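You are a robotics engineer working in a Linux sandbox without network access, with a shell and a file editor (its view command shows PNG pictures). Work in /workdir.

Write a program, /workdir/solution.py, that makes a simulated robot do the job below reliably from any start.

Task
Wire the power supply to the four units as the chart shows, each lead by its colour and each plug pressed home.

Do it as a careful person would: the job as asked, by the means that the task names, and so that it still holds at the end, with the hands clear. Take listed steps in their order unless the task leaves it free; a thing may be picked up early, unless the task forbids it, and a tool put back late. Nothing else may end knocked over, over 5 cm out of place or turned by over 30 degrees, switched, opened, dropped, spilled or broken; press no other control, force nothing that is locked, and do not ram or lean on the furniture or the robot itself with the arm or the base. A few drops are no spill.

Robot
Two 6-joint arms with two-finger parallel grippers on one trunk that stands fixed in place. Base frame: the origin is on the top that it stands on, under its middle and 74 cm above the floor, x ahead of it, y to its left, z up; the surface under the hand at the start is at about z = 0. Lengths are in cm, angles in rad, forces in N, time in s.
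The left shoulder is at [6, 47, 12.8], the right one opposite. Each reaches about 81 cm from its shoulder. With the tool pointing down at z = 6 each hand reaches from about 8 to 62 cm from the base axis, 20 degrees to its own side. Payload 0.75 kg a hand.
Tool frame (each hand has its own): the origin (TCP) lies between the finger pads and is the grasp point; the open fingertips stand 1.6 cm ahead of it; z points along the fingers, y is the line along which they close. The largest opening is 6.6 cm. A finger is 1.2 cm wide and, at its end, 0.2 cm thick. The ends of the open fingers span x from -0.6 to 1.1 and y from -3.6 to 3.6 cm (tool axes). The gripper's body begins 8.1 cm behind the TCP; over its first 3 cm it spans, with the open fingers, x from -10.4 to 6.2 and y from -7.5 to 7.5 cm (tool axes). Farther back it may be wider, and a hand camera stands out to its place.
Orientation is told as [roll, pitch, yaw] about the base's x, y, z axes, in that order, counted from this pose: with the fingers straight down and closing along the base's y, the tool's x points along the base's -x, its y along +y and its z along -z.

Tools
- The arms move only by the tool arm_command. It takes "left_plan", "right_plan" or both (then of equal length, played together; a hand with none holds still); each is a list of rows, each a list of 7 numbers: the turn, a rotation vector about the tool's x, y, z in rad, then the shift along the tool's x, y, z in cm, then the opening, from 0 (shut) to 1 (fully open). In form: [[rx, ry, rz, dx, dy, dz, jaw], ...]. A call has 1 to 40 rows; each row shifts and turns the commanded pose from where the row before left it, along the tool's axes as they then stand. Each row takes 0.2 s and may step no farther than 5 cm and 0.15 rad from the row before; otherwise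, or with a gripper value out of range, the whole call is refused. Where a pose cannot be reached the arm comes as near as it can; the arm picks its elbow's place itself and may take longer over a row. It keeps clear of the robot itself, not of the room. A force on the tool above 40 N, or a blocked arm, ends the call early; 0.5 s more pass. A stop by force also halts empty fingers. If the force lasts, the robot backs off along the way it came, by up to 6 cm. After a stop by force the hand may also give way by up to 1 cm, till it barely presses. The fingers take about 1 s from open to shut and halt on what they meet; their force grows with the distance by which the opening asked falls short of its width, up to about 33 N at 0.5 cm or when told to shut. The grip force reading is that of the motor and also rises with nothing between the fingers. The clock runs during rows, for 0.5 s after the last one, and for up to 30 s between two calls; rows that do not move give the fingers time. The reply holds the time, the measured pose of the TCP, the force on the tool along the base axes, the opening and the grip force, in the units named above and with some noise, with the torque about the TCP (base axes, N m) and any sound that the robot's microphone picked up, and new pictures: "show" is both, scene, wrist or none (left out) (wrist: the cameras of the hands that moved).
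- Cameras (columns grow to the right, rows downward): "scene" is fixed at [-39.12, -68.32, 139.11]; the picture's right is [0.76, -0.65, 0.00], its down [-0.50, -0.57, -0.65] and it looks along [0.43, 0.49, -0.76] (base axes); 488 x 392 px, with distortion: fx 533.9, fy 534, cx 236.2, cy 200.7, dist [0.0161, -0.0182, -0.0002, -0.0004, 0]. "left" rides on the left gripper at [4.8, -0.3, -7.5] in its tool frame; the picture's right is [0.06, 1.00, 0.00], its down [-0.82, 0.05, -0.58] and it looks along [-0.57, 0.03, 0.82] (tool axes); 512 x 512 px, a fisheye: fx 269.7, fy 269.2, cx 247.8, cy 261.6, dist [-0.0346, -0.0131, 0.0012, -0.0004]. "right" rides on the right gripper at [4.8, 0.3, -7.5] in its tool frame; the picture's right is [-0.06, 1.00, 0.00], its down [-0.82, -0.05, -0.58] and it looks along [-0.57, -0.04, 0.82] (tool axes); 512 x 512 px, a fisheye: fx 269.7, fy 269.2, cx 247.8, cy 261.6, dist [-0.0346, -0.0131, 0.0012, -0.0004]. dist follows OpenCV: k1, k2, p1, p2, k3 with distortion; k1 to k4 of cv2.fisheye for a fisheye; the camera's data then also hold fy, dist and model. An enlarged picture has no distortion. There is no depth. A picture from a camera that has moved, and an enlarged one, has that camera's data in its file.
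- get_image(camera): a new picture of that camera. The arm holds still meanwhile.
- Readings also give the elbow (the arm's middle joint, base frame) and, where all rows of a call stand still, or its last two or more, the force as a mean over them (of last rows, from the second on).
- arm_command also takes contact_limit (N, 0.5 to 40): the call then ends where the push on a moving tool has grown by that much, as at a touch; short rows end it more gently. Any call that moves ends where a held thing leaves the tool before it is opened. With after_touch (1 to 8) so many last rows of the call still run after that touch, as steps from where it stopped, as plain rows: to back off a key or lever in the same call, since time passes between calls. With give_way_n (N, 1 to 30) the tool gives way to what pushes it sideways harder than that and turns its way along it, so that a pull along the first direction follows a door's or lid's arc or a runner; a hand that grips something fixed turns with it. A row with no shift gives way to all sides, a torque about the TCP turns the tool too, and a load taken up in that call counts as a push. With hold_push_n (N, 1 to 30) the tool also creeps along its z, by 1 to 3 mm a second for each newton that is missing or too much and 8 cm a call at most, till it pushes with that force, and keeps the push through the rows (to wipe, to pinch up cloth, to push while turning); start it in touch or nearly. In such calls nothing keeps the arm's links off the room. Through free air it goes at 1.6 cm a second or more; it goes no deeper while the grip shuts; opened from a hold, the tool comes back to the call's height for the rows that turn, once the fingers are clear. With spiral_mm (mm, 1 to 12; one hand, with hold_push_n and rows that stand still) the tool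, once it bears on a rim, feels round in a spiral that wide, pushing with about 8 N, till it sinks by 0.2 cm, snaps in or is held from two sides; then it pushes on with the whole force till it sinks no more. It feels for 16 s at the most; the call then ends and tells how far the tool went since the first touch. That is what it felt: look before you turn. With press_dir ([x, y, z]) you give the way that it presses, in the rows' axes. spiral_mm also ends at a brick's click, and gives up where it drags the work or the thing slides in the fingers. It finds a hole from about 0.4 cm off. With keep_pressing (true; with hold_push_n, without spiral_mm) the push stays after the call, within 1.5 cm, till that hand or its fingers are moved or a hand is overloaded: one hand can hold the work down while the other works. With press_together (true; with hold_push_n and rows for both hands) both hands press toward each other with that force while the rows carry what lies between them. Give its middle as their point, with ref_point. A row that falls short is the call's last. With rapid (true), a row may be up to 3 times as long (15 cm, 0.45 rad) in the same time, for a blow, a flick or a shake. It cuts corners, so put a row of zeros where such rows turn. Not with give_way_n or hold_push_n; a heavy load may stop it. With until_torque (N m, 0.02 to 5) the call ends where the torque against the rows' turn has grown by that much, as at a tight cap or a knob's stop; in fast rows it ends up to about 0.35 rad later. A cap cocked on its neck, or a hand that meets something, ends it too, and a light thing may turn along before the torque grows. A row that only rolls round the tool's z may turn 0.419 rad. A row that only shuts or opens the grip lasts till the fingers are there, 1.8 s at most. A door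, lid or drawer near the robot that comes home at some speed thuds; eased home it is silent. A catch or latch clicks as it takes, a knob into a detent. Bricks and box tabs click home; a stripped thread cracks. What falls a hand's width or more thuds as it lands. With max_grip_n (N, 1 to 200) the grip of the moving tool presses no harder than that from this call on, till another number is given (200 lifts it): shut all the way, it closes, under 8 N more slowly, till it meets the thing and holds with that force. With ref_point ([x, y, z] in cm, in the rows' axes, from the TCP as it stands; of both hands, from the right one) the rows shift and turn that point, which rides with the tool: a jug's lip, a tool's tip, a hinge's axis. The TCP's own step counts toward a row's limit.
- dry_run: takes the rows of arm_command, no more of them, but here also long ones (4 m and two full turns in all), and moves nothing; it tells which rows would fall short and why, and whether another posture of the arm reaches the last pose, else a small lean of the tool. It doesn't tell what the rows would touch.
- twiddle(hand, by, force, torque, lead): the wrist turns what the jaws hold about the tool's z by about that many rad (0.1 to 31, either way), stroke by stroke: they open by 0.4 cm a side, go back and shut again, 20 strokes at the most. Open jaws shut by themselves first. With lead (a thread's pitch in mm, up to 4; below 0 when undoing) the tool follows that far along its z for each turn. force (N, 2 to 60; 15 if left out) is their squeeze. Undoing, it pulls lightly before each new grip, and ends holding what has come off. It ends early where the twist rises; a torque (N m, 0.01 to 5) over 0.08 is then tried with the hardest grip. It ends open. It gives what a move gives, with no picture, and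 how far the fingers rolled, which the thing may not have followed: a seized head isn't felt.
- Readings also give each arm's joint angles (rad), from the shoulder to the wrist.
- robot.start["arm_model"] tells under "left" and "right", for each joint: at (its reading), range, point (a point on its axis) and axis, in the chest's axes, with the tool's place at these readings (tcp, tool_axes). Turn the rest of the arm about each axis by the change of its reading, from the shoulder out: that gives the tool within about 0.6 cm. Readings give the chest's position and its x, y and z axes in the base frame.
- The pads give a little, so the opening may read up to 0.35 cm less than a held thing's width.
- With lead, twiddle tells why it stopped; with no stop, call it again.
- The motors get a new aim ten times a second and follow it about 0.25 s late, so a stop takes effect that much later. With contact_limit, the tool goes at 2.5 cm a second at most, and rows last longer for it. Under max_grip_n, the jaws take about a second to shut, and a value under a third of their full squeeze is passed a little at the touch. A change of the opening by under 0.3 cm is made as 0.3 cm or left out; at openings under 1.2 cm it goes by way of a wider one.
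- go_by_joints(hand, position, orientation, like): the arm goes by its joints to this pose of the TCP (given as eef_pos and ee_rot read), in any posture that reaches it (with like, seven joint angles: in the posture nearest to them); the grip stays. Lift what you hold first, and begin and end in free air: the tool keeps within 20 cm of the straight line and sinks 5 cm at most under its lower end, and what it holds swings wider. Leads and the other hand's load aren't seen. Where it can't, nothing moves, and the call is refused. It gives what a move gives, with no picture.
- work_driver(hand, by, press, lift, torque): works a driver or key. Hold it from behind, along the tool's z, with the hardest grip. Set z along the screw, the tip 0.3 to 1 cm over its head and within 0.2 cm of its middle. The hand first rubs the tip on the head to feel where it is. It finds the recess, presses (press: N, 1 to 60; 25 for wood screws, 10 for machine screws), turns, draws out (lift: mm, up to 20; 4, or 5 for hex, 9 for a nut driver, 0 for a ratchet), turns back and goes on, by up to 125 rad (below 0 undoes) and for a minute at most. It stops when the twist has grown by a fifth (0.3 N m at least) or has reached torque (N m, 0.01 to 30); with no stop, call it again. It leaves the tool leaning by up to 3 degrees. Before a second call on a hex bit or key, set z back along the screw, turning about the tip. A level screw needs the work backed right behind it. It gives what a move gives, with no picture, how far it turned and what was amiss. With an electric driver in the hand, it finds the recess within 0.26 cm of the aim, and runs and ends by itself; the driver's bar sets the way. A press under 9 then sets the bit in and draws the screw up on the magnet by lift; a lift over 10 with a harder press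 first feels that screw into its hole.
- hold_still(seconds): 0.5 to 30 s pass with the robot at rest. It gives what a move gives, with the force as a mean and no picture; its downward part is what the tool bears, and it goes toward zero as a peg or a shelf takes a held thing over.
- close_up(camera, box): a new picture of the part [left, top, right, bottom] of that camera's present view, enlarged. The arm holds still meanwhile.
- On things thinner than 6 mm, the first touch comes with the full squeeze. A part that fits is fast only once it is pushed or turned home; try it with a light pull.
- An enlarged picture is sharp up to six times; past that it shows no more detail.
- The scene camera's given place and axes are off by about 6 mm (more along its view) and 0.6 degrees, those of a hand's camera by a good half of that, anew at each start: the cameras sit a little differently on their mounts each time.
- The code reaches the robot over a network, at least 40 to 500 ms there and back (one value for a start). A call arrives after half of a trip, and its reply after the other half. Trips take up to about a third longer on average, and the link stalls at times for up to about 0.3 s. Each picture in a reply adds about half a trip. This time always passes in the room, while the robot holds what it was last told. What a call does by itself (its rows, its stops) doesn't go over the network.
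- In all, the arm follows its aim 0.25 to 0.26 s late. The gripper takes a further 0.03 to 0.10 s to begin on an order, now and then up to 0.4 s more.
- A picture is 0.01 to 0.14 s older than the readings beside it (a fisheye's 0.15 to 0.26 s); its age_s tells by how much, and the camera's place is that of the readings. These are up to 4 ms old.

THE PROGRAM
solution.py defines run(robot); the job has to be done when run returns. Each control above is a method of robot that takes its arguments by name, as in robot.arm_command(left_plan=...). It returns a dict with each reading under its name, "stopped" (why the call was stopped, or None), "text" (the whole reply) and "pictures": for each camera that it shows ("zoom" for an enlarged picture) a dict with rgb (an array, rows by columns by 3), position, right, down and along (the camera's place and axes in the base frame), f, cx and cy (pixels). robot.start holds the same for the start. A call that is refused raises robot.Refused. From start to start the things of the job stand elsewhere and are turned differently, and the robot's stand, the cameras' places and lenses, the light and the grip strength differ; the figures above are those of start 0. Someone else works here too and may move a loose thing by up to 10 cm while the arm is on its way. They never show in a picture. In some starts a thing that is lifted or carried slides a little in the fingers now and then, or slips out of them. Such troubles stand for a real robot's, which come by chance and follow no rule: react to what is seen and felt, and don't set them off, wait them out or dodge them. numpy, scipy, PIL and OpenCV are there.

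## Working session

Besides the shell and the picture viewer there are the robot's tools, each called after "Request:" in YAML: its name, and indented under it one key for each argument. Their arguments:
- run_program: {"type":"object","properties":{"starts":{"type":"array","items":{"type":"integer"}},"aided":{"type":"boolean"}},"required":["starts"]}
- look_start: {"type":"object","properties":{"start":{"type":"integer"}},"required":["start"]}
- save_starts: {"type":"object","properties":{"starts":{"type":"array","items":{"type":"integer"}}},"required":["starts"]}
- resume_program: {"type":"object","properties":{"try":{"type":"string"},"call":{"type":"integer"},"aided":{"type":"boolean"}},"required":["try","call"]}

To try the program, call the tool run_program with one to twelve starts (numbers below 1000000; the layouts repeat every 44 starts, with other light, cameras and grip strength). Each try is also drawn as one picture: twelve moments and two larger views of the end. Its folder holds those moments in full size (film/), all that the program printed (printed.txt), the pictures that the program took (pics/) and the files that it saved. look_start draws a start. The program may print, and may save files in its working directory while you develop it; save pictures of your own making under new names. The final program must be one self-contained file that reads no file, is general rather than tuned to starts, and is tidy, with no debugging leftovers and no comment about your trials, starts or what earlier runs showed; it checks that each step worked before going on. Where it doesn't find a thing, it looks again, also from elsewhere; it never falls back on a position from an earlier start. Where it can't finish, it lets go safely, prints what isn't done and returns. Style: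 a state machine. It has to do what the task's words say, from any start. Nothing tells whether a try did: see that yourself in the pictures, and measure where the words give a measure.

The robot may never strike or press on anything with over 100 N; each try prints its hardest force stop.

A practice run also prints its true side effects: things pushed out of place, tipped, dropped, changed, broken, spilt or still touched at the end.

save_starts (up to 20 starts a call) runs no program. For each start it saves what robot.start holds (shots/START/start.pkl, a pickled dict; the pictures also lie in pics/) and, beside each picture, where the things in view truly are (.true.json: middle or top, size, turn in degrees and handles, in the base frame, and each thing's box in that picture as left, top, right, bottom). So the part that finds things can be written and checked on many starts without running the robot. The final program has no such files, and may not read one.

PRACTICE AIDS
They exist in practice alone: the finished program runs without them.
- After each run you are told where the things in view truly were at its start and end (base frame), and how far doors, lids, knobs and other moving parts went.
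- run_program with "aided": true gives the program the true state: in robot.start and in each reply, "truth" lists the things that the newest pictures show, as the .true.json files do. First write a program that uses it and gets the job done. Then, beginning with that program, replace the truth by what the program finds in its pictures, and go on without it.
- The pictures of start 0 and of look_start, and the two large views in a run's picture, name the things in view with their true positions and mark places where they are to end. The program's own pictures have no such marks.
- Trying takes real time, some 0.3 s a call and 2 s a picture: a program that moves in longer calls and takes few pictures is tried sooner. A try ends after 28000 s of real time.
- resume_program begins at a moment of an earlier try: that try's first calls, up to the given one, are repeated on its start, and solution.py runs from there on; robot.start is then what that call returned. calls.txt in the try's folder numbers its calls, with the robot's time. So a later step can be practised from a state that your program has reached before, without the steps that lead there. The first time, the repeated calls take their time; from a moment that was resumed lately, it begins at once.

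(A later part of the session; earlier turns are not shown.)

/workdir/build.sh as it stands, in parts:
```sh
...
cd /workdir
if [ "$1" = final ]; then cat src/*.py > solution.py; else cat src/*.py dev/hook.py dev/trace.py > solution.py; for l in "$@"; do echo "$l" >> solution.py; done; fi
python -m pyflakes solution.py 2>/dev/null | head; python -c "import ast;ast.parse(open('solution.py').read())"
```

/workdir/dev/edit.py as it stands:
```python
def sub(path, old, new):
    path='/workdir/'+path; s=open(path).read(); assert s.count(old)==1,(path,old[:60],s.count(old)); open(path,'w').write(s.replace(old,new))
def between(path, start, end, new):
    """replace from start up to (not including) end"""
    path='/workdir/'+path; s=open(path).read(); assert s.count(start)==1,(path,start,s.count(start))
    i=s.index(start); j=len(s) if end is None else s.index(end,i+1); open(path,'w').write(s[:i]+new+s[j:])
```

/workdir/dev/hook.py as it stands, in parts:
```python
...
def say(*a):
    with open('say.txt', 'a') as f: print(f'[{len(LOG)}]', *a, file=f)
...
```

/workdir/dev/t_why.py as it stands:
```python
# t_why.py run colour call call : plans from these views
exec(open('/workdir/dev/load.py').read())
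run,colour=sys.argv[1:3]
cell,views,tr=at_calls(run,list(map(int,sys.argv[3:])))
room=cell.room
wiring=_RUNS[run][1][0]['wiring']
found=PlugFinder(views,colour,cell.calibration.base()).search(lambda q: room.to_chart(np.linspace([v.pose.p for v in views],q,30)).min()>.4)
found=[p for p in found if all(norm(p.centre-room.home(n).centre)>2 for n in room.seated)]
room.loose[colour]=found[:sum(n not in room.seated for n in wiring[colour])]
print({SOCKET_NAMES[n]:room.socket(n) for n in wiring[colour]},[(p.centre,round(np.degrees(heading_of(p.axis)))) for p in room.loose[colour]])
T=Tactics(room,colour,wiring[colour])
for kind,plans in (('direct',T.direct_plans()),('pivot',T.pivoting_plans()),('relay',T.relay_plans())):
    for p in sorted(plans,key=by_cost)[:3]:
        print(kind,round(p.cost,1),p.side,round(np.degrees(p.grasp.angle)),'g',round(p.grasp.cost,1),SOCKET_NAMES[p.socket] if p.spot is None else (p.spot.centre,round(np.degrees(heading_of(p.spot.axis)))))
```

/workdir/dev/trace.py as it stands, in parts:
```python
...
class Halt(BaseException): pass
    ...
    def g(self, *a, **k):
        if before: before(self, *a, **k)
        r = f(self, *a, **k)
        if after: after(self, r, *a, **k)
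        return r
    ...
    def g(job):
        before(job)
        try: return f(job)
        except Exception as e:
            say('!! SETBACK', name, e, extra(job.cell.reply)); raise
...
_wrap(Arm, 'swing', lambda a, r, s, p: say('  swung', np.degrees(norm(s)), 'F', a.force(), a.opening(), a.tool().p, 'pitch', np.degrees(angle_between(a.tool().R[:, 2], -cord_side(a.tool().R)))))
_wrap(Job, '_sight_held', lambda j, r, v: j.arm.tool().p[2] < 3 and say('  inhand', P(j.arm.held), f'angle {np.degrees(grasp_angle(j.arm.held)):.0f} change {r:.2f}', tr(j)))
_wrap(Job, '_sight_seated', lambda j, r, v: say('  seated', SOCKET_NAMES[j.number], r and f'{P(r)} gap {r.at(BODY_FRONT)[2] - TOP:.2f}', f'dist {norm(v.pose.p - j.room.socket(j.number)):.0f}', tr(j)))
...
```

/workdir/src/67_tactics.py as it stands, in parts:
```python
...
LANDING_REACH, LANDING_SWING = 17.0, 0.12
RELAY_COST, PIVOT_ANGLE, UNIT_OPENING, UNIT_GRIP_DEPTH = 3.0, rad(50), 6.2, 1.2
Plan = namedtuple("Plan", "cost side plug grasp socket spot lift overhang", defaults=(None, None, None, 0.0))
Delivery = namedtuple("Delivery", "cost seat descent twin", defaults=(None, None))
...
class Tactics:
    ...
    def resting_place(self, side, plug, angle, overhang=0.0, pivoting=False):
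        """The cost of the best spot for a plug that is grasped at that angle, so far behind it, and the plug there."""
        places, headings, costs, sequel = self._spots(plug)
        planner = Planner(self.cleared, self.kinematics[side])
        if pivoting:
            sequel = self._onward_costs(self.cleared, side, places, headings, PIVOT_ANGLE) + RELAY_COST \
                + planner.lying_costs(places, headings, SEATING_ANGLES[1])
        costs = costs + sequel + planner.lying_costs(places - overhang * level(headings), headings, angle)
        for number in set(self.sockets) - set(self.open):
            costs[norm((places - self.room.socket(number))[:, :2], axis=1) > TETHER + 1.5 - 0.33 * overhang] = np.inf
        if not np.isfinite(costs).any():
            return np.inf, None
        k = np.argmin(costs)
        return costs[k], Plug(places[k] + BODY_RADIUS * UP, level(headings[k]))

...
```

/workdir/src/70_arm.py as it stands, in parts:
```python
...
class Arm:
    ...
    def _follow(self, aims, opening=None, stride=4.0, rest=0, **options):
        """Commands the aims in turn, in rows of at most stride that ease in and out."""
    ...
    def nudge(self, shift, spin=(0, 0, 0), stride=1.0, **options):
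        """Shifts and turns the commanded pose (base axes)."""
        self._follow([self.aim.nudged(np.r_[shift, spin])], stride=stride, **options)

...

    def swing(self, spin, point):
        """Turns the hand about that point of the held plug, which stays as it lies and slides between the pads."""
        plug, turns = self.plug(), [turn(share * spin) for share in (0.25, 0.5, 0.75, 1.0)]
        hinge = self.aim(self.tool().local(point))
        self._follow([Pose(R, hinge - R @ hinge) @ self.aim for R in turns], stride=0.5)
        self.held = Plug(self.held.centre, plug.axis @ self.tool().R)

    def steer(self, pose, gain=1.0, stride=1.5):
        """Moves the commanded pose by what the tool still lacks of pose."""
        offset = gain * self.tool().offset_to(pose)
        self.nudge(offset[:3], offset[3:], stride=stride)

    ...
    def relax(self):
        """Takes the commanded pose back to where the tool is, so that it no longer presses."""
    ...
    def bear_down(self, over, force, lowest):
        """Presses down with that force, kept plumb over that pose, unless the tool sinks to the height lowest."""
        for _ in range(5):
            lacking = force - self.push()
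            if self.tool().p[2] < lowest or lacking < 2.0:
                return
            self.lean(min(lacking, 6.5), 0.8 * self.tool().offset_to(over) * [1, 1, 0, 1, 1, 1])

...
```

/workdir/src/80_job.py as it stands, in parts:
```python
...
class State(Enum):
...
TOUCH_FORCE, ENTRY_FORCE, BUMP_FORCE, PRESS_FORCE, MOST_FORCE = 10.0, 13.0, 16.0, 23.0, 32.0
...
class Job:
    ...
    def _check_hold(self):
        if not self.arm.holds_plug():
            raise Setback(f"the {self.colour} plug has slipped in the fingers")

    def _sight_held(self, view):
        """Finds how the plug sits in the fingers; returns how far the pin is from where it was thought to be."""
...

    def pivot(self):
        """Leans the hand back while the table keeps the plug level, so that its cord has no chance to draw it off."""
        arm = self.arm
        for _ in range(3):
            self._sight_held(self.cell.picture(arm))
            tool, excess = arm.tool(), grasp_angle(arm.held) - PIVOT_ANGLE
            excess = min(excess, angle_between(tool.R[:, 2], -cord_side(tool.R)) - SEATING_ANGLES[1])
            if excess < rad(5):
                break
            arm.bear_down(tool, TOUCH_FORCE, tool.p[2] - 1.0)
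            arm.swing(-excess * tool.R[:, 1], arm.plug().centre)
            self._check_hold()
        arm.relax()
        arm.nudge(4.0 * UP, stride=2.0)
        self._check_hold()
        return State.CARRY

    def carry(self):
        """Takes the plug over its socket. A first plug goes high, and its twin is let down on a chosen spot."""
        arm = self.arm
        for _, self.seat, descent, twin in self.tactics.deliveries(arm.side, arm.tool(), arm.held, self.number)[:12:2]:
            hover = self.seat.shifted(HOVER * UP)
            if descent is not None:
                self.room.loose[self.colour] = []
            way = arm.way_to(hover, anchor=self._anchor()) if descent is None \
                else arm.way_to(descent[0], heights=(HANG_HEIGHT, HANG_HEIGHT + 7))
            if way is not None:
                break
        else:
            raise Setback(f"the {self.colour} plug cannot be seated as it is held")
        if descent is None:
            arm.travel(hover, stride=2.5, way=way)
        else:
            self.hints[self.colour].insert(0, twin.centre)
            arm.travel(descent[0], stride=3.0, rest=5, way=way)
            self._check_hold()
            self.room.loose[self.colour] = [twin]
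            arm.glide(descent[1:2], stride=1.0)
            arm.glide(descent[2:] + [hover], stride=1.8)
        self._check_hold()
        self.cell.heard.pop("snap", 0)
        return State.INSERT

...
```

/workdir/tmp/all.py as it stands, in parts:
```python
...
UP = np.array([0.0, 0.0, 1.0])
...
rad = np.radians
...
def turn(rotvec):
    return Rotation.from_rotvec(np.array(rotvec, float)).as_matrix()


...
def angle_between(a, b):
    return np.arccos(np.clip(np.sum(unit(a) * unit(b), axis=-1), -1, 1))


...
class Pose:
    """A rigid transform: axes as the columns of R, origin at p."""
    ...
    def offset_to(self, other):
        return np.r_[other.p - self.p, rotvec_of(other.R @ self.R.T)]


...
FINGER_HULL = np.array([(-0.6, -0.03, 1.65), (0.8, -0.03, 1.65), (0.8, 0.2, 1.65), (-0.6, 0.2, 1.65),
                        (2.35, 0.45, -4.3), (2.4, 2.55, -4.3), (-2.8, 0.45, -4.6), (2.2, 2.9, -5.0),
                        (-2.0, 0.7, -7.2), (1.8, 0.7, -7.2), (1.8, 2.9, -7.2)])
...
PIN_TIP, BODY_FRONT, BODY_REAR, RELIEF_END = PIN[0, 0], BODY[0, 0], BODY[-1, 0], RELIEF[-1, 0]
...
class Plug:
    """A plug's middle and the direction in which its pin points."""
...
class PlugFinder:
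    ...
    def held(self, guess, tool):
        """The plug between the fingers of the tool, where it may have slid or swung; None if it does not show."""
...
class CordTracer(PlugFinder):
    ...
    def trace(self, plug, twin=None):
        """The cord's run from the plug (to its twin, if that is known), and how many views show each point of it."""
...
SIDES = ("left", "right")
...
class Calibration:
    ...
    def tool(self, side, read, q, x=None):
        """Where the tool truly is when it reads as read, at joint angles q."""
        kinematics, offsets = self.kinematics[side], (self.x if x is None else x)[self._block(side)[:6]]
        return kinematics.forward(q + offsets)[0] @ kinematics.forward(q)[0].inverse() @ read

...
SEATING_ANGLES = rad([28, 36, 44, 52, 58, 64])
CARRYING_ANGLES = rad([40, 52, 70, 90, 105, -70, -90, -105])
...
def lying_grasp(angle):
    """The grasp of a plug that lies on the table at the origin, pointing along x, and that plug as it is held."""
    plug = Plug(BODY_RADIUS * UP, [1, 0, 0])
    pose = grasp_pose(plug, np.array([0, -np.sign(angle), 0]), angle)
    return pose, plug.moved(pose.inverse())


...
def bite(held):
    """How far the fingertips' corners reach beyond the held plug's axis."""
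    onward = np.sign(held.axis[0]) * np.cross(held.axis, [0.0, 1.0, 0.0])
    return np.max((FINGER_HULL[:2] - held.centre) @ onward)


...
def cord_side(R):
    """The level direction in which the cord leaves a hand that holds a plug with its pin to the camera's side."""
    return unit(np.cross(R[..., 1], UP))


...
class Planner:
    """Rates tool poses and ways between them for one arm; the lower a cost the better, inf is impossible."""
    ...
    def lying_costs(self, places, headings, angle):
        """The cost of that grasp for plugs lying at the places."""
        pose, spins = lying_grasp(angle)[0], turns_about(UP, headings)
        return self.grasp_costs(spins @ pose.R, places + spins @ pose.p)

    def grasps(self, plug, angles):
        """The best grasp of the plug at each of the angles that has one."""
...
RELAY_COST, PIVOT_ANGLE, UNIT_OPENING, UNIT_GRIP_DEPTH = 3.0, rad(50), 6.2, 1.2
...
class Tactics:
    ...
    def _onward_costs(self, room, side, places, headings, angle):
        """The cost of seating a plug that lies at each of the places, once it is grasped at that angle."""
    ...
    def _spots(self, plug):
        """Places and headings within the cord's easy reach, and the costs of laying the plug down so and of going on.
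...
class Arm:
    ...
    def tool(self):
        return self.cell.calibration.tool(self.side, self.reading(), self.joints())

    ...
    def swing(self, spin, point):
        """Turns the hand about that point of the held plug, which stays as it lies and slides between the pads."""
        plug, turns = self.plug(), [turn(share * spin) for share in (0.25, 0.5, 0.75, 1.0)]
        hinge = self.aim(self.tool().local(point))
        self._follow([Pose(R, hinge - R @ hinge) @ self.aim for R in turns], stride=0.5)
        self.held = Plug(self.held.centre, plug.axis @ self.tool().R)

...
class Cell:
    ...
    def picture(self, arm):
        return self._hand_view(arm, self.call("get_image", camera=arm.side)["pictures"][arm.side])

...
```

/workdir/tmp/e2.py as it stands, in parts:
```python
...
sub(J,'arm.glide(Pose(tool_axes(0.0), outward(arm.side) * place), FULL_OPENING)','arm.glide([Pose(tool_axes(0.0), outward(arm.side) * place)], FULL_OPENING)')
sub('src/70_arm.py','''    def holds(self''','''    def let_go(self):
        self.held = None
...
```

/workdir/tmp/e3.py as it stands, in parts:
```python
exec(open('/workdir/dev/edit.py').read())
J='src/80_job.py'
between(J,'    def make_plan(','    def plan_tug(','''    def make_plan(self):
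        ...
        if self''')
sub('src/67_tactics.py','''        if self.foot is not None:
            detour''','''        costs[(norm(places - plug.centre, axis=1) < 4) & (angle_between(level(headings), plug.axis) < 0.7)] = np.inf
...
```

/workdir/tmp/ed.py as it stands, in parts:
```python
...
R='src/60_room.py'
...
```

```bash
cd /workdir && cat > dev/t_piv.py <<'E'
exec(open('/workdir/dev/t_why.py').read())
plug=room.loose[colour][0]
places,headings,costs,sequel=T._spots(plug)
for side in SIDES:
    pl=Planner(T.cleared,T.kinematics[side])
    print(side,[(round(np.degrees(g.angle)),round(g.cost,1)) for g in Planner(room,T.kinematics[side]).grasps(plug,CARRYING_ANGLES)])
    on=T._onward_costs(T.cleared,side,places,headings,PIVOT_ANGLE)
    print(' onward',np.isfinite(on).sum(),len(on),on.min())
    for a in (36,44,52,58,90,105):
        c=pl.lying_costs(places,headings,rad(a)); t=c+on+costs+pl.lying_costs(places,headings,rad(90)); k=t.argmin()
        print('  ',a,np.isfinite(c).sum(),t.min().round(1),places[k],np.degrees(headings[k]).round(), on[k].round(1))
E
python dev/t_piv.py 038_start63 green 441 443; python dev/t_piv.py 038_start55 red 354 356
```

```text
{'D': array([42.76,  3.69,  4.6 ]), 'BRUSH': array([32.8 , 16.47,  4.6 ])} [(array([ 43.85, -10.3 ,   0.62]), -123)]
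relay 19.4 right 90 g 1.2 (array([ 28.62, -10.46,   0.64]), -135)
relay 19.5 right 105 g 1.1 (array([30.03, -9.04,  0.64]), -135)
relay 20.5 right -105 g 1.9 (array([30.03, -9.04,  0.64]), -160)
left [(-70, np.float64(10.3))]
 onward 182 182 2.9001265558564278
   36 0 inf [34.28 -4.8   0.  ] 150.0 3.1
   44 7 inf [34.28 -4.8   0.  ] 150.0 3.1
   52 11 11.0 [23.44 -1.49  0.  ] 270.0 2.9
   58 12 10.2 [23.44 -1.49  0.  ] 270.0 2.9
   90 26 8.8 [22.76  3.69  0.  ] 155.0 2.9
   105 29 8.9 [22.76  3.69  0.  ] 155.0 2.9
right [(90, np.float64(1.2)), (105, np.float64(1.1)), (-90, np.float64(2.6)), (-105, np.float64(1.9))]
 onward 182 182 5.246228427967495
   36 0 inf [34.28 -4.8   0.  ] 150.0 5.5
   44 33 9.4 [30.03 -9.04  0.  ] 150.0 5.5
   52 47 9.2 [30.03 -9.04  0.  ] 175.0 5.5
   58 60 9.1 [30.03 -9.04  0.  ] 175.0 5.5
   90 168 8.4 [30.03 -9.04  0.  ] 225.0 5.5
   105 163 8.4 [30.03 -9.04  0.  ] 225.0 5.5
{'A': array([34.95, 18.38,  4.6 ]), 'LAMP': array([25.25,  5.4 ,  4.6 ])} [(array([47.15, 26.94,  0.68]), 68)]
relay 20.4 left -105 g 3.2 (array([34.95, 38.38,  0.64]), 90)
relay 20.6 left 105 g 3.3 (array([34.95, 38.38,  0.64]), 90)
relay 21.7 left -90 g 4.6 (array([34.95, 38.38,  0.64]), 90)
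left [(70, np.float64(12.0)), (90, np.float64(5.2)), (105, np.float64(3.3)), (-70, np.float64(7.2)), (-90, np.float64(4.6)), (-105, np.float64(3.2))]
 onward 238 238 3.3067457604013977
   36 0 inf [43.44 26.86  0.  ] -30.0 5.8
   44 65 7.7 [25.95 33.97  0.  ] 45.0 3.8
   52 89 7.6 [25.95 33.97  0.  ] 45.0 3.8
   58 118 7.4 [22.22 31.1   0.  ] 60.0 3.5
   90 216 7.1 [22.22 31.1   0.  ] 110.0 3.5
   105 214 7.3 [25.95 33.97  0.  ] 95.0 3.8
right []
 onward 238 238 2.933542951323246
   36 0 inf [43.44 26.86  0.  ] -30.0 5.3
   44 0 inf [43.44 26.86  0.  ] -30.0 5.3
   52 0 inf [43.44 26.86  0.  ] -30.0 5.3
   58 0 inf [43.44 26.86  0.  ] -30.0 5.3
   90 0 inf [43.44 26.86  0.  ] -30.0 5.3
   105 3 inf [43.44 26.86  0.  ] -30.0 5.3
```

```bash
cd /workdir && python - <<'E'
exec(open('dev/edit.py').read())
sub('src/67_tactics.py',"planner.lying_costs(places, headings, SEATING_ANGLES[1])","planner.lying_costs(places, headings, SEATING_ANGLES[2])")
sub('src/80_job.py',"-cord_side(tool.R)) - SEATING_ANGLES[1])","-cord_side(tool.R)) - SEATING_ANGLES[2])")
E
python dev/t_why.py 038_start63 green 441 443; python dev/t_why.py 038_start55 red 354 356; cat > tmp/t.py <<'E'
import glob
exec(''.join(open(f).read() for f in sorted(glob.glob('/workdir/src/*.py'))))
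np.set_printoptions(precision=2,suppress=True)
a,h=lying_grasp(rad(90)); b,h2=lying_grasp(rad(50))
print(a.R[:,1],cord_side(a.R),np.degrees(a.offset_to(b)[3:]),np.degrees(angle_between(b.R[:,2],-cord_side(b.R))), h.centre,h2.centre,bite(h),bite(h2),bite(Plug(h.centre,h2.axis)))
print(FINGER_HULL[:4], BODY_FRONT, RELIEF_END, PIN_TIP)
E
python tmp/t.py; grep -n "snaps" runs/038_start63/say.txt runs/038_start55/say.txt runs/037_start26/say.txt | cut -c1-700
```

```text
{'D': array([42.76,  3.69,  4.6 ]), 'BRUSH': array([32.8 , 16.47,  4.6 ])} [(array([ 43.85, -10.3 ,   0.62]), -123)]
pivot 13.6 right 90 g 1.2 (array([30.03, -9.04,  0.64]), 150)
pivot 13.6 right 105 g 1.1 (array([30.03, -9.04,  0.64]), 150)
relay 19.4 right 90 g 1.2 (array([ 28.62, -10.46,   0.64]), -135)
relay 19.5 right 105 g 1.1 (array([30.03, -9.04,  0.64]), -135)
relay 20.5 right -105 g 1.9 (array([30.03, -9.04,  0.64]), -160)
{'A': array([34.95, 18.38,  4.6 ]), 'LAMP': array([25.25,  5.4 ,  4.6 ])} [(array([47.15, 26.94,  0.68]), 68)]
pivot 14.1 left 105 g 3.3 (array([25.95, 33.97,  0.64]), 45)
pivot 16.0 left 90 g 5.2 (array([25.95, 33.97,  0.64]), 45)
pivot 22.8 left 70 g 12.0 (array([25.95, 33.97,  0.64]), 45)
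relay 20.4 left -105 g 3.2 (array([34.95, 38.38,  0.64]), 90)
relay 20.6 left 105 g 3.3 (array([34.95, 38.38,  0.64]), 90)
relay 21.7 left -90 g 4.6 (array([34.95, 38.38,  0.64]), 90)
[-0. -1. -0.] [-1.  0.  0.] [  0. -40.   0.] 50.00000000006794 [0.15 0.   1.05] [0.11 0.   1.24] 0.6000000000036001 0.7773022221595473 0.9417173731383673
[[-0.6  -0.03  1.65]
 [ 0.8  -0.03  1.65]
 [ 0.8   0.2   1.65]
 [-0.6   0.2   1.65]] 1.345 -2.27 2.27
runs/038_start63/say.txt:865:[1009] snaps [(28, 0), (38, 0), (137, 1), (183, 2), (210, 2), (234, 2), (271, 3), (306, 4), (342, 5), (377, 6), (399, 6), (439, 7), (460, 7), (485, 7), (519, 7), (543, 7), (564, 7), (590, 7), (620, 7), (630, 7), (691, 7), (739, 7), (792, 7), (850, 7), (911, 7), (946, 7)] wall 4357
runs/038_start55/say.txt:680:[641] snaps [(28, 0), (68, 1), (112, 2), (151, 3), (186, 4), (230, 5), (264, 6), (285, 6), (313, 6), (352, 7), (376, 7), (401, 7), (422, 7), (456, 7), (466, 7), (476, 7), (486, 7), (496, 7), (506, 7), (516, 7), (526, 7), (536, 7), (546, 7), (556, 7), (566, 7), (576, 7), (596, 7), (606, 7), (616, 7), (626, 7), (636, 7), (640, 7)] wall 2780
runs/037_start26/say.txt:718:[821] snaps [(26, 0), (123, 1), (157, 2), (197, 3), (231, 4), (253, 4), (290, 5), (328, 5), (339, 5), (369, 5), (403, 5), (437, 5), (471, 5), (510, 6), (519, 6), (555, 7), (586, 7), (626, 7), (660, 7), (691, 7), (724, 7), (748, 7), (785, 7), (815, 7), (820, 7)] wall 3073
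```

```bash
cd /workdir && python - <<'E'
exec(open('dev/edit.py').read())
sub('src/80_job.py',"arm.swing(-excess * tool.R[:, 1]","arm.swing(excess * tool.R[:, 1]")
E
./build.sh "RESUME=('038_start63', 439)" "STOP['calls']=110"
```

```text
(no output)
```

Request:
resume_program:
  try: "038_start63"
  call: 439
  aided: true

```text
start 63: the program ran to its end; ended at 820 s after 67 calls; force stops 0; side effects: none; picture: runs/039_start63/film.png
truly, at the start (base frame, cm): red lead middle [26.9, 2.1, 0.3]; red plug middle [19.6, 7.6, 0.7], turned 66.0 degrees; red plug middle [17.9, 3.7, 0.7], turned 66.0 degrees; blue lead middle [27.2, 36.7, 0.3]; blue plug middle [20.2, 42.6, 0.7], turned 63.0 degrees; blue plug middle [18.3, 38.9, 0.7], turned 63.0 degrees; yellow lead middle [24.3, 26.3, 0.3]; yellow plug middle [16.4, 24.8, 0.7], turned 95.0 degrees; yellow plug middle [16.8, 20.7, 0.7], turned 95.0 degrees; green lead middle [40.5, -17.4, 0.3]; green plug middle [32.1, -13.8, 0.7], turned 80.0 degrees; green plug middle [31.4, -17.9, 0.7], turned 80.0 degrees; head cover middle [36.1, -52.3, 6.7], turned -88.0 degrees; new temperature probe middle [37.2, -32.0, 2.8], turned -88.0 degrees; probe holder middle [37.2, -32.0, 1.2], turned -88.0 degrees; steamer head leaflet middle [67.9, -51.2, 13.3], turned -88.0 degrees
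truly, at the end (base frame, cm): red lead middle [35.7, 17.7, 9.2]; red plug middle [41.6, 23.5, 6.0], turned -147.0 degrees; red plug middle [32.8, 9.8, 6.0], turned -52.0 degrees; blue lead middle [38.8, 22.8, 9.0]; blue plug middle [32.2, 23.0, 6.0], turned 99.0 degrees; blue plug middle [41.9, 16.9, 6.0], turned 4.0 degrees; yellow lead middle [40.5, 3.7, 9.4]; yellow plug middle [33.1, 3.3, 6.0], turned -52.0 degrees; yellow plug middle [42.2, 10.3, 6.0], turned 80.0 degrees; green lead middle [37.3, 7.9, 8.9]; green plug middle [42.5, 3.7, 6.0], turned 113.0 degrees; green plug middle [32.5, 16.5, 6.0], turned 178.0 degrees; head cover middle [36.1, -52.3, 6.7], turned -88.0 degrees; new temperature probe middle [37.2, -32.0, 2.8], turned -88.0 degrees; probe holder middle [37.2, -32.0, 1.2], turned -88.0 degrees; scrap tray middle [30.4, -73.3, 1.1], turned -88.0 degrees
```

```bash
cd /workdir && grep -vE "nudge|look|note|bear" runs/039_start63/say.txt | sed -e 's/  */ /g' | cut -c1-210 | head -50
```

```text
[1] == choose_lead None t=718 wall=1597
[1] == find_plugs green t=718 wall=1597
[5] == make_plan green t=725 wall=1611
[5] plan right 90 cost 13.6 green [ 43.88 -10.33 0.61] (array([30.03, -9.04, 0.64]), 150) BRUSH 
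[5] == pick green t=725 wall=1612
[7] loose [ 43.76 -10.29 0.64] ax[-0.55 -0.83 -0.07] s0.96 inhand [-0.15 0.39 7.82] F -1.0 TRUE [42.5, 3.7, 6.0] y114 t0 [43.6, -10.4, 0.7] y150 t88
[9] loose [ 43.78 -10.3 0.64] ax[-0.54 -0.82 -0.15] s0.96 inhand [0.4 0.24 4.12] F 2.3 TRUE [42.5, 3.7, 6.0] y114 t0 [43.6, -10.4, 0.7] y150 t88
[14] loose [ 43.84 -10.22 0.64] ax[-0.55 -0.83 -0.03] s0.93 inhand [0.07 0.1 1.21] F -3.2 TRUE [42.5, 3.7, 6.0] y114 t0 [43.6, -10.4, 0.7] y150 t88
[17] loose [ 43.77 -10.36 0.64] ax[-0.55 -0.83 -0.1 ] s0.95 inhand [0.17 0.12 1.95] F 0.3 TRUE [42.5, 3.7, 6.0] y114 t0 [43.6, -10.4, 0.7] y150 t88
[20] loose [ 43.8 -10.29 0.64] ax[-0.55 -0.83 -0.1 ] s0.94 inhand [0.52 0.22 1.52] F 4.2 TRUE [42.5, 3.7, 6.0] y114 t0 [43.6, -10.4, 0.7] y150 t88
[23] loose [ 43.8 -10.28 0.64] ax[-0.55 -0.83 -0.06] s0.93 inhand [0.32 0.15 1.12] F 8.5 TRUE [42.5, 3.7, 6.0] y114 t0 [43.6, -10.4, 0.7] y150 t88
[24] grip 0.0 1.16 [ 44.04 -10.19 1.79]
[25] picked 1.16 [0.32 0.15 1.12] ax[ 1. -0. -0.04] s0.93
[25] == relay green t=751 wall=1661
[28] == pivot green t=758 wall=1695
[30] inhand [0.41 0.05 0.97] ax[ 1. -0.01 -0.05] s0.91 angle 93 change 0.24 TRUE [42.5, 3.7, 6.0] y114 t0 [29.7, -9.2, 1.1] y57 t92
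[33] swung 42.84427871593319 F [ -9.8 -10.5 9.6] 1.16 [30.99 -9.56 1.44] pitch 49.287754158795615
[35] inhand [0.46 0.05 0.82] ax[0.92 0. 0.39] s0.96 angle 67 change 0.83 TRUE [42.5, 3.7, 6.0] y114 t0 [30.0, -9.2, 1.1] y30 t110
[36] swung 5.287754158795617 F [-9. -9.2 9.1] 1.16 [31.02 -9.56 1.4 ] pitch 44.17044144735068
[38] inhand [0.47 0.05 0.81] ax[0.89 0. 0.45] s0.96 angle 63 change 0.07 TRUE [42.5, 3.7, 6.0] y114 t0 [30.0, -9.1, 1.1] y29 t111
[39] relax [] [31.02 -9.55 1.39] [-5. -3.5 5.6]
[40] == carry green t=770 wall=1738
[41] == insert green t=776 wall=1764
[43] held [0.46 0.04 0.82] ax[0.89 0.01 0.45] s0.96 change 0.01 world [33.3 16.2 9.53] ax[-0. -0. -1.] s0.96 tip [ 0.49 -0.33 2.74] TRUE [42.5, 3.7, 6.0] y113 t0 [33.0, 16.1, 9.6] y178 t2
[46] held [0.45 0.04 0.83] ax[0.9 0.01 0.43] s0.97 change 0.02 world [32.81 16.51 8.4 ] ax[-0.01 -0.01 -1. ] s0.97 tip [-0.03 0.01 1.58] TRUE [42.5, 3.7, 6.0] y113 t0 [32.6, 16.5, 8.4] y179 t2
[54] pecked 0.41
[54] == press green t=789 wall=1824
[55] HEARD snap
[57] relax [] [32.32 16.21 6.62] [-1.9 -2.3 6.8]
[57] == release green t=796 wall=1852
[58] relax [] [32.32 16.21 6.62] [-2.3 -4.6 6.4]
[59] grip 2.6 2.56 [32.43 16.12 6.35]
[61] feel [0. 0. 8.] [29.29 14.31 13.86] [ 0.7 2.6 -8.1]
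[61] == choose_lead green t=804 wall=1870
[61] == verify green t=804 wall=1870
[66] == choose_lead green t=815 wall=1884
[66] == verify green t=815 wall=1884
[66] == finish green t=815 wall=1884
[67] snaps [(440, 7), (500, 8), (505, 8)] wall 1890
```

```bash
cd /workdir && python - <<'E'
exec(open('dev/edit.py').read())
between('src/80_job.py',"    def pivot(self):","    def carry(self):",'''    def pivot(self):
        """Leans the hand back while the table holds up the plug's tail, which turns the plug between the pads."""
        arm, tool = self.arm, self.arm.tool()
        arm.bear_down(tool, TOUCH_FORCE, tool.p[2] - 1.0)
        arm.swing((angle_between(tool.R[:, 2], -cord_side(tool.R)) - LOWEST_ANGLE) * tool.R[:, 1], arm.held.centre)
        arm.held = Plug(arm.held.centre, lying_grasp(PIVOT_ANGLE)[1].axis)
        arm.relax()
        arm.nudge(4.0 * UP, stride=2.0)
        self._check_hold()
        self._sight_held(self.cell.picture(arm))
        return State.CARRY

''')
between('src/70_arm.py',"    def swing(self","    def steer(",'''    def swing(self, spin, point):
        """Turns the hand about that point (tool frame)."""
        hinge, turns = self.aim(point), [turn(share * spin) for share in (0.25, 0.5, 0.75, 1.0)]
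        self._follow([Pose(R, hinge - R @ hinge) @ self.aim for R in turns], stride=0.5)

''')
sub('src/67_tactics.py',"RELAY_COST, PIVOT_ANGLE, UNIT_OPENING, UNIT_GRIP_DEPTH = 3.0, rad(50), 6.2, 1.2\n","# How low the hand can lean over the table, and the grasp's angle that this leaves a plug with.\nLOWEST_ANGLE, PIVOT_ANGLE = rad(44), rad(62)\nRELAY_COST, UNIT_OPENING, UNIT_GRIP_DEPTH = 3.0, 6.2, 1.2\n")
sub('src/67_tactics.py',"planner.lying_costs(places, headings, SEATING_ANGLES[2])","planner.lying_costs(places, headings, LOWEST_ANGLE)")
sub('dev/trace.py',"j.arm.tool().p[2] < 3 and say('  inhand'","j.arm.tool().p[2] < 6.2 and say('  inhand'")
E
python dev/t_why.py 038_start55 red 354 356; python dev/t_why.py 037_start26 green 255 257; ./build.sh "RESUME=('038_start55', 352)" "STOP['calls']=110"
```

```text
{'A': array([34.95, 18.38,  4.6 ]), 'LAMP': array([25.25,  5.4 ,  4.6 ])} [(array([47.15, 26.94,  0.68]), 68)]
pivot 14.7 left 105 g 3.3 (array([25.95, 33.97,  0.64]), 45)
pivot 16.5 left 90 g 5.2 (array([25.95, 33.97,  0.64]), 45)
pivot 23.4 left 70 g 12.0 (array([25.95, 33.97,  0.64]), 45)
relay 20.4 left -105 g 3.2 (array([34.95, 38.38,  0.64]), 90)
relay 20.6 left 105 g 3.3 (array([34.95, 38.38,  0.64]), 90)
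relay 21.7 left -90 g 4.6 (array([34.95, 38.38,  0.64]), 90)
{'D': array([37.6 ,  2.64,  4.6 ]), 'BRUSH': array([28.13, 15.79,  4.6 ])} [(array([  4.1 , -20.59,   0.48]), -174), (array([  6.72, -10.46,   0.23]), 149)]
direct 15.5 right 52 g 1.1 BRUSH
direct 16.2 right 58 g 1.1 BRUSH
direct 16.5 right 52 g 1.1 D
relay 16.6 right 52 g 1.1 (array([ 24.25, -20.64,   0.64]), -55)
relay 16.6 right -90 g 1.2 (array([ 24.25, -20.64,   0.64]), -55)
relay 16.7 right -70 g 1.1 (array([ 24.25, -20.64,   0.64]), -55)
```

Request:
resume_program:
  try: "038_start55"
  call: 352
  aided: true

```text
start 55: the program ran to its end; ended at 675 s after 58 calls; force stops 0; side effects: none; picture: runs/040_start55/film.png
truly, at the start (base frame, cm): red lead middle [29.3, -11.0, 0.3]; red plug middle [20.7, -8.0, 0.7], turned 84.0 degrees; red plug middle [20.2, -12.2, 0.7], turned 84.0 degrees; blue lead middle [19.0, 32.3, 0.3]; blue plug middle [9.9, 31.6, 0.7], turned 108.0 degrees; blue plug middle [11.1, 27.6, 0.7], turned 108.0 degrees; yellow lead middle [44.5, 26.6, 0.3]; yellow plug middle [36.2, 29.4, 0.7], turned 77.0 degrees; yellow plug middle [35.2, 25.3, 0.7], turned 77.0 degrees; green lead middle [35.7, -24.5, 0.3]; green plug middle [27.4, -20.6, 0.7], turned 78.0 degrees; green plug middle [26.5, -24.7, 0.7], turned 78.0 degrees; machine base middle [29.4, 8.3, 2.3], turned -92.0 degrees; wiring chart middle [55.3, 3.1, 13.3], turned -92.0 degrees; new temperature probe middle [26.7, -37.1, 2.8], turned -92.0 degrees; probe holder middle [26.7, -37.1, 1.2], turned -92.0 degrees
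truly, at the end (base frame, cm): red lead middle [29.2, 13.0, 11.6]; red plug middle [34.8, 18.1, 6.0], turned 39.0 degrees; red plug middle [25.1, 5.2, 6.0], turned -158.0 degrees; blue lead middle [28.4, 11.5, 10.9]; blue plug middle [34.7, 11.5, 6.0], turned -64.0 degrees; blue plug middle [25.5, 18.3, 6.0], turned 97.0 degrees; yellow lead middle [31.8, 1.6, 7.4]; yellow plug middle [24.9, -1.4, 6.0], turned -5.0 degrees; yellow plug middle [34.5, 4.9, 6.0], turned -97.0 degrees; green lead middle [28.8, 3.6, 12.1]; green plug middle [34.3, -1.6, 6.0], turned 62.0 degrees; green plug middle [25.3, 11.7, 6.0], turned 144.0 degrees; head cover middle [24.1, -57.2, 6.7], turned -92.0 degrees; new temperature probe middle [26.7, -37.1, 2.8], turned -92.0 degrees; probe holder middle [26.7, -37.1, 1.2], turned -92.0 degrees; steamer head leaflet middle [55.9, -58.4, 13.3], turned -92.0 degrees
```

```bash
cd /workdir && grep -E "plan |picked|swung|inhand \[.*angle|held|pecked|HEARD|SETB" runs/040_start55/say.txt | sed -e 's/  */ /g' | cut -c1-200 | head -30; cat src/45_cord.py; sed -n 1,128p src/20_view.py
```

```text
[5] == make_plan red t=595 wall=1405
[5] plan left 105 cost 14.7 red [47.13 26.96 0.68] (array([25.96, 33.96, 0.64]), 45) LAMP 
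[23] picked 1.15 [ 0.09 -0.04 1.43] ax[ 0.96 0.01 -0.28] s0.92
[30] swung 62.16152358360128 F [-3.4 5.2 8.1] 1.15 [25.24 33.12 1.58] pitch 43.66418607140054
[34] inhand [0.2 0.02 0.86] ax[ 0.89 -0. 0.45] s0.97 angle 63 change 0.63 TRUE [34.8, 18.2, 6.0] y39 t2 [25.9, 33.9, 4.8] y165 t112
[37] held [0.18 0.02 0.9 ] ax[0.9 0.01 0.44] s0.94 change 0.01 world [25.7 5.58 9.8 ] ax[-0.01 0. -1. ] s0.94 tip [0.44 0.23 2.94] TRUE [34.8, 18.1, 6.0] y39 t2 [25.6, 5.4, 9.8] y-157 t2
[40] held [0.18 0.02 0.88] ax[0.9 0.01 0.43] s0.93 change 0.05 world [25.16 5.26 8.35] ax[-0.01 0. -1. ] s0.93 tip [-0.11 -0.11 1.52] TRUE [34.8, 18.1, 6.0] y39 t1 [25.1, 5.0, 8.4] y-158 t1
[46] HEARD snap
[46] pecked 0.87


# ---------------------------------------------------------------- cords

CORD_LENGTH = 27
BENDS = np.array([(0.0, 0.0)] + [(rad(bend), (k + ring / 2) * np.pi / 4)
                                 for ring, bend in enumerate((10, 22, 40)) for k in range(8)])


def cord_between(first, second):
    """The likely run of a cord from one plug to the other."""
    t = np.linspace(0, 1, 19)[:, None]
    a, b = first.at(RELIEF_END), second.at(RELIEF_END)
    for swell in np.arange(2.0, 20.0):
        run = (1 - t) ** 2 * (a * (1 + 2 * t) - 3 * t * swell * first.axis) \
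            + t ** 2 * (b * (3 - 2 * t) - 3 * (1 - t) * swell * second.axis)
        if norm(np.diff(run, axis=0), axis=1).sum() > CORD_LENGTH:
            break
    return np.maximum(run, [-np.inf, -np.inf, CORD_RADIUS])


class CordTracer(PlugFinder):
    """Follows a cord through the views, a centimetre at a time, keeping the likeliest runs."""

    def _misfits(self, points):
        """For each view, how badly the points fit its patches; a hidden point counts as half a miss."""
        misfits = []
        for view in self.views:
            depth = view.sample(view.colour_depth(self.colour), view.pixels(points), -9)
            miss = np.clip(0.1 - depth * norm(points - view.pose.p, axis=1) / view.focal[0], 0, None) ** 2
            misfits.append(np.where(self._seen(view, points), miss / (miss + 0.2), 0.35))
        return np.array(misfits)

    def solitary(self, points):
        """Whether some view shows that no other lead comes within the open fingers' span of each point."""
        return np.any([view.shows(points) & view.uncovered(self.colour, view.pixels(points),
                                                           1.7 * view.focal[0] / norm(points - view.pose.p, axis=1))
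                       for view in self.views], axis=0)

    def _impossible(self, points):
        local = self.base.local(points)[:, None]
        in_block = np.all((local > BLOCKS[:, 0]) & (local < BLOCKS[:, 1]), axis=2).any(axis=1)
        in_foot = (norm((local - FEET)[..., :2], axis=2).min(axis=1) < FOOT_RADIUS) & (points[:, 2] < 1)
        return in_block | in_foot

    def trace(self, plug, twin=None):
        """The cord's run from the plug (to its twin, if that is known), and how many views show each point of it."""
        runs, ways, costs = plug.at(RELIEF_END)[None, None], -plug.axis[None], np.zeros(1)
        bends, rounds = BENDS.T[..., None]
        for left in range(CORD_LENGTH - 1, -1, -1):
            u = unit(np.cross(ways, [0.02, 0.01, 1.0]))[:, None]
            v = np.cross(ways[:, None], u)
            ways = np.cos(bends) * ways[:, None] + np.sin(bends) * (np.cos(rounds) * u + np.sin(rounds) * v)
            points, ways = (runs[:, -1:] + ways).reshape(-1, 3), ways.reshape(-1, 3)
            costs = (costs[:, None] + 2 * BENDS[:, 0] ** 2).ravel() + self._misfits(points).sum(axis=0) \
                + 2 * self._impossible(points) + 4 * np.clip(CORD_RADIUS - points[:, 2], 0, None) ** 2
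            outlook = costs
            if twin is not None:
                near = min(left, 2)
                lacking = norm(points - twin.at(RELIEF_END - near), axis=1) - (left - near)
                outlook = costs + 0.7 * np.clip(lacking, 0, None) ** 2
            order = np.argsort(outlook)[:4000]
            cells = np.round(np.c_[points / 0.4, ways / 0.5][order]).astype(np.int64) @ 997 ** np.arange(6)
            kept = order[np.sort(np.unique(cells, return_index=True)[1])[:500]]
            runs = np.concatenate([runs[kept // len(BENDS)], points[kept, None]], axis=1)
            ways, costs = ways[kept], costs[kept]
        return runs[0], np.sum(self._misfits(runs[0]) < 0.3, axis=0)


# ---------------------------------------------------------------- pictures

# Corners of one finger: x, distance from its pad's plane, z (tool axes).
FINGER_HULL = np.array([(-0.6, -0.03, 1.65), (0.8, -0.03, 1.65), (0.8, 0.2, 1.65), (-0.6, 0.2, 1.65),
                        (2.35, 0.45, -4.3), (2.4, 2.55, -4.3), (-2.8, 0.45, -4.6), (2.2, 2.9, -5.0),
                        (-2.0, 0.7, -7.2), (1.8, 0.7, -7.2), (1.8, 2.9, -7.2)])

# Each lead's colour as (red minus green, yellow minus blue) once the light's tint is taken out.
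HUES = {"red": (0.66, 0.34), "blue": (-0.2, -0.58), "yellow": (0.13, 0.72), "green": (-0.42, 0.13)}


class View:
    """One picture with its lens and the best estimate of where it was taken from."""

    def __init__(self, picture, mount=None, opening=0.0, light=None):
        self.rgb = np.ascontiguousarray(picture["rgb"], np.uint8)
        self.size = np.array(self.rgb.shape[1::-1])
        self.focal = np.array([picture["f"], picture.get("fy", picture["f"])], float)
        self.centre = np.array([picture["cx"], picture["cy"]], float)
        self.fisheye = picture.get("model") == "fisheye"
        self.dist = np.array(picture.get("dist", np.zeros(4)), float)
        axes = np.column_stack([picture["right"], picture["down"], picture["along"]])
        self.pose = Pose(Rotation.from_matrix(axes).as_matrix(), picture["position"])
        self.free = np.ones(self.rgb.shape[:2], np.uint8)
        if self.fisheye:
            rows, cols = np.indices(self.free.shape)
            self.free[np.hypot(cols - self.centre[0], rows - self.centre[1]) > 1.02 * self.focal[0]] = 0
        if mount is not None:
            self._mask_gripper(mount, opening)
        self.light = self._light() if light is None else light
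        self.marks = 0
        self._outlines = {}

    def _light(self):
        """The colour of the picture's bright parts."""
        value = self.rgb.max(axis=2)
        white = np.percentile(value, 90)
        bright = self.rgb[value >= 0.5 * white] + 1.0
        return np.median(bright / bright.mean(axis=1, keepdims=True), axis=0) * (white + 1)

    def colour_depth(self, colour):
        """For each pixel, how many pixels it lies inside (above 0) or outside a patch of that colour."""
        if colour not in self._outlines:
            tinted = cv2.GaussianBlur(self.rgb.astype(np.float32), (0, 0), 0.6 if self.fisheye else 1.0) / self.light
            r, g, b = np.moveaxis(tinted / (tinted.max(axis=2, keepdims=True) + 0.05), 2, 0)
            hue = complex(*HUES[colour])
            ratio = ((r - g) + 1j * ((r + g) / 2 - b)) / hue
            share = ratio.real - 2 * np.maximum(np.abs(ratio.imag) - 0.16, 0)
            share = cv2.resize(share.astype(np.float32), None, fx=2, fy=2)
            inside = (share > 0.52).astype(np.uint8)
            inside = cv2.morphologyEx(inside, cv2.MORPH_OPEN, np.ones((3, 3), np.uint8))
            holes, count = ndimage.label(inside == 0)
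            inside[(np.bincount(holes.ravel()) < 60)[holes]] = 1
            depth = np.where(inside, cv2.distanceTransform(inside, cv2.DIST_L2, 5) - 0.5,
                             0.5 - np.minimum(cv2.distanceTransform(1 - inside, cv2.DIST_L2, 5), 400))
            self._outlines[colour] = cv2.resize(depth / 2, tuple(self.size), interpolation=cv2.INTER_AREA)
        return self._outlines[colour]

    def uncovered(self, colour, pixels, margin=None):
        """Whether the pixels are clear of the leads of the other colours, which may hide this one."""
        margin = (0 if self.fisheye else 3) if margin is None else margin
        return np.all([self.sample(self.colour_depth(other), pixels, -999) < -margin
                       for other in HUES if other != colour], axis=0)

    def blobs(self, colour, least=1.5):
        """The thickest places of the patches of that colour: pixels and radii in pixels."""
        depth = cv2.GaussianBlur(self.colour_depth(colour), (0, 0), 0.7)
        rows, cols = np.nonzero((depth >= least) & (depth >= ndimage.maximum_filter(depth, 5)) & (self.free > 0))
        found = np.zeros((0, 3))
        for spot in sorted(zip(cols, rows, depth[rows, cols] + 0.5), key=lambda spot: -spot[2]):
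            if np.all(norm(found[:, :2] - spot[:2], axis=1) > 2.5 * found[:, 2]):
                found = np.vstack([found, spot])
        return found[:, :2], found[:, 2]

    def _bend(self, r):
        """Radius in the picture, in focal lengths, of a ray's angle (fisheye) or tangent (otherwise)."""
        k, r2 = self.dist, r * r
        if self.fisheye:
            return r * (1 + r2 * (k[0] + r2 * (k[1] + r2 * (k[2] + r2 * k[3]))))
        r2 = np.minimum(r2, 1.0)
        return r * (1 + r2 * (k[0] + r2 * k[1]))

    def pixels_of_local(self, c):
        side = np.hypot(c[..., 0], c[..., 1]) + 1e-9
        if self.fisheye:
            r = self._bend(np.minimum(np.arctan2(side, c[..., 2]), 1.5))
        else:
            r = self._bend(side / np.maximum(c[..., 2], 1e-2))
        return c[..., :2] * (r / side)[..., None] * self.focal + self.centre

    def pixels(self, points, pose=None):
        return self.pixels_of_local((pose or self.pose).local(points))

    def rays(self, pixels):
        xy = (np.asarray(pixels, float) - self.centre) / self.focal
        bent = norm(xy, axis=-1) + 1e-9
        r = bent.copy()
        for _ in range(6):
            r = np.minimum(r + bent - self._bend(r), 1.5 if self.fisheye else np.inf)
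        angle = r if self.fisheye else np.arctan(r)
        local = np.concatenate([xy * (np.sin(angle) / bent)[..., None], np.cos(angle)[..., None]], axis=-1)
        return local @ self.pose.R.T

    def on_plane(self, pixels, height):
        rays = self.rays(pixels)
        return self.pose.p + rays * ((height - self.pose.p[2]) / np.minimum(rays[..., 2:], -1e-3))

    def sample(self, image, pixels, outside=0):
        uv = np.asarray(pixels, np.float32)
        grid = uv if uv.ndim == 3 else uv.reshape(-1, 1, 2)
        values = cv2.remap(image, grid, None, cv2.INTER_LINEAR, borderValue=outside)
        return values.reshape(uv.shape[:-1] + image.shape[2:])

    def shows(self, points):
        """Whether the points fall inside the picture and clear of the gripper."""
        return self.sample(self.free, self.pixels(np.atleast_2d(points))) > 0

    def _mask_gripper(self, mount, opening):
        for side in (-1, 1):
            corners = (FINGER_HULL + [0, opening / 2, 0]) * [1, side, 1]
            for a, b, c in itertools.combinations(mount.local(corners), 3):
                outline = np.concatenate([np.linspace(p, q, 8) for p, q in ((a, b), (b, c), (c, a))])
                outline = outline[outline[:, 2] > 0.3]
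                if len(outline) > 2:
                    polygon = np.clip(self.pixels_of_local(outline), -9000, 9000)
                    cv2.fillPoly(self.free, [np.round(polygon).astype(np.int32)], 0)
```

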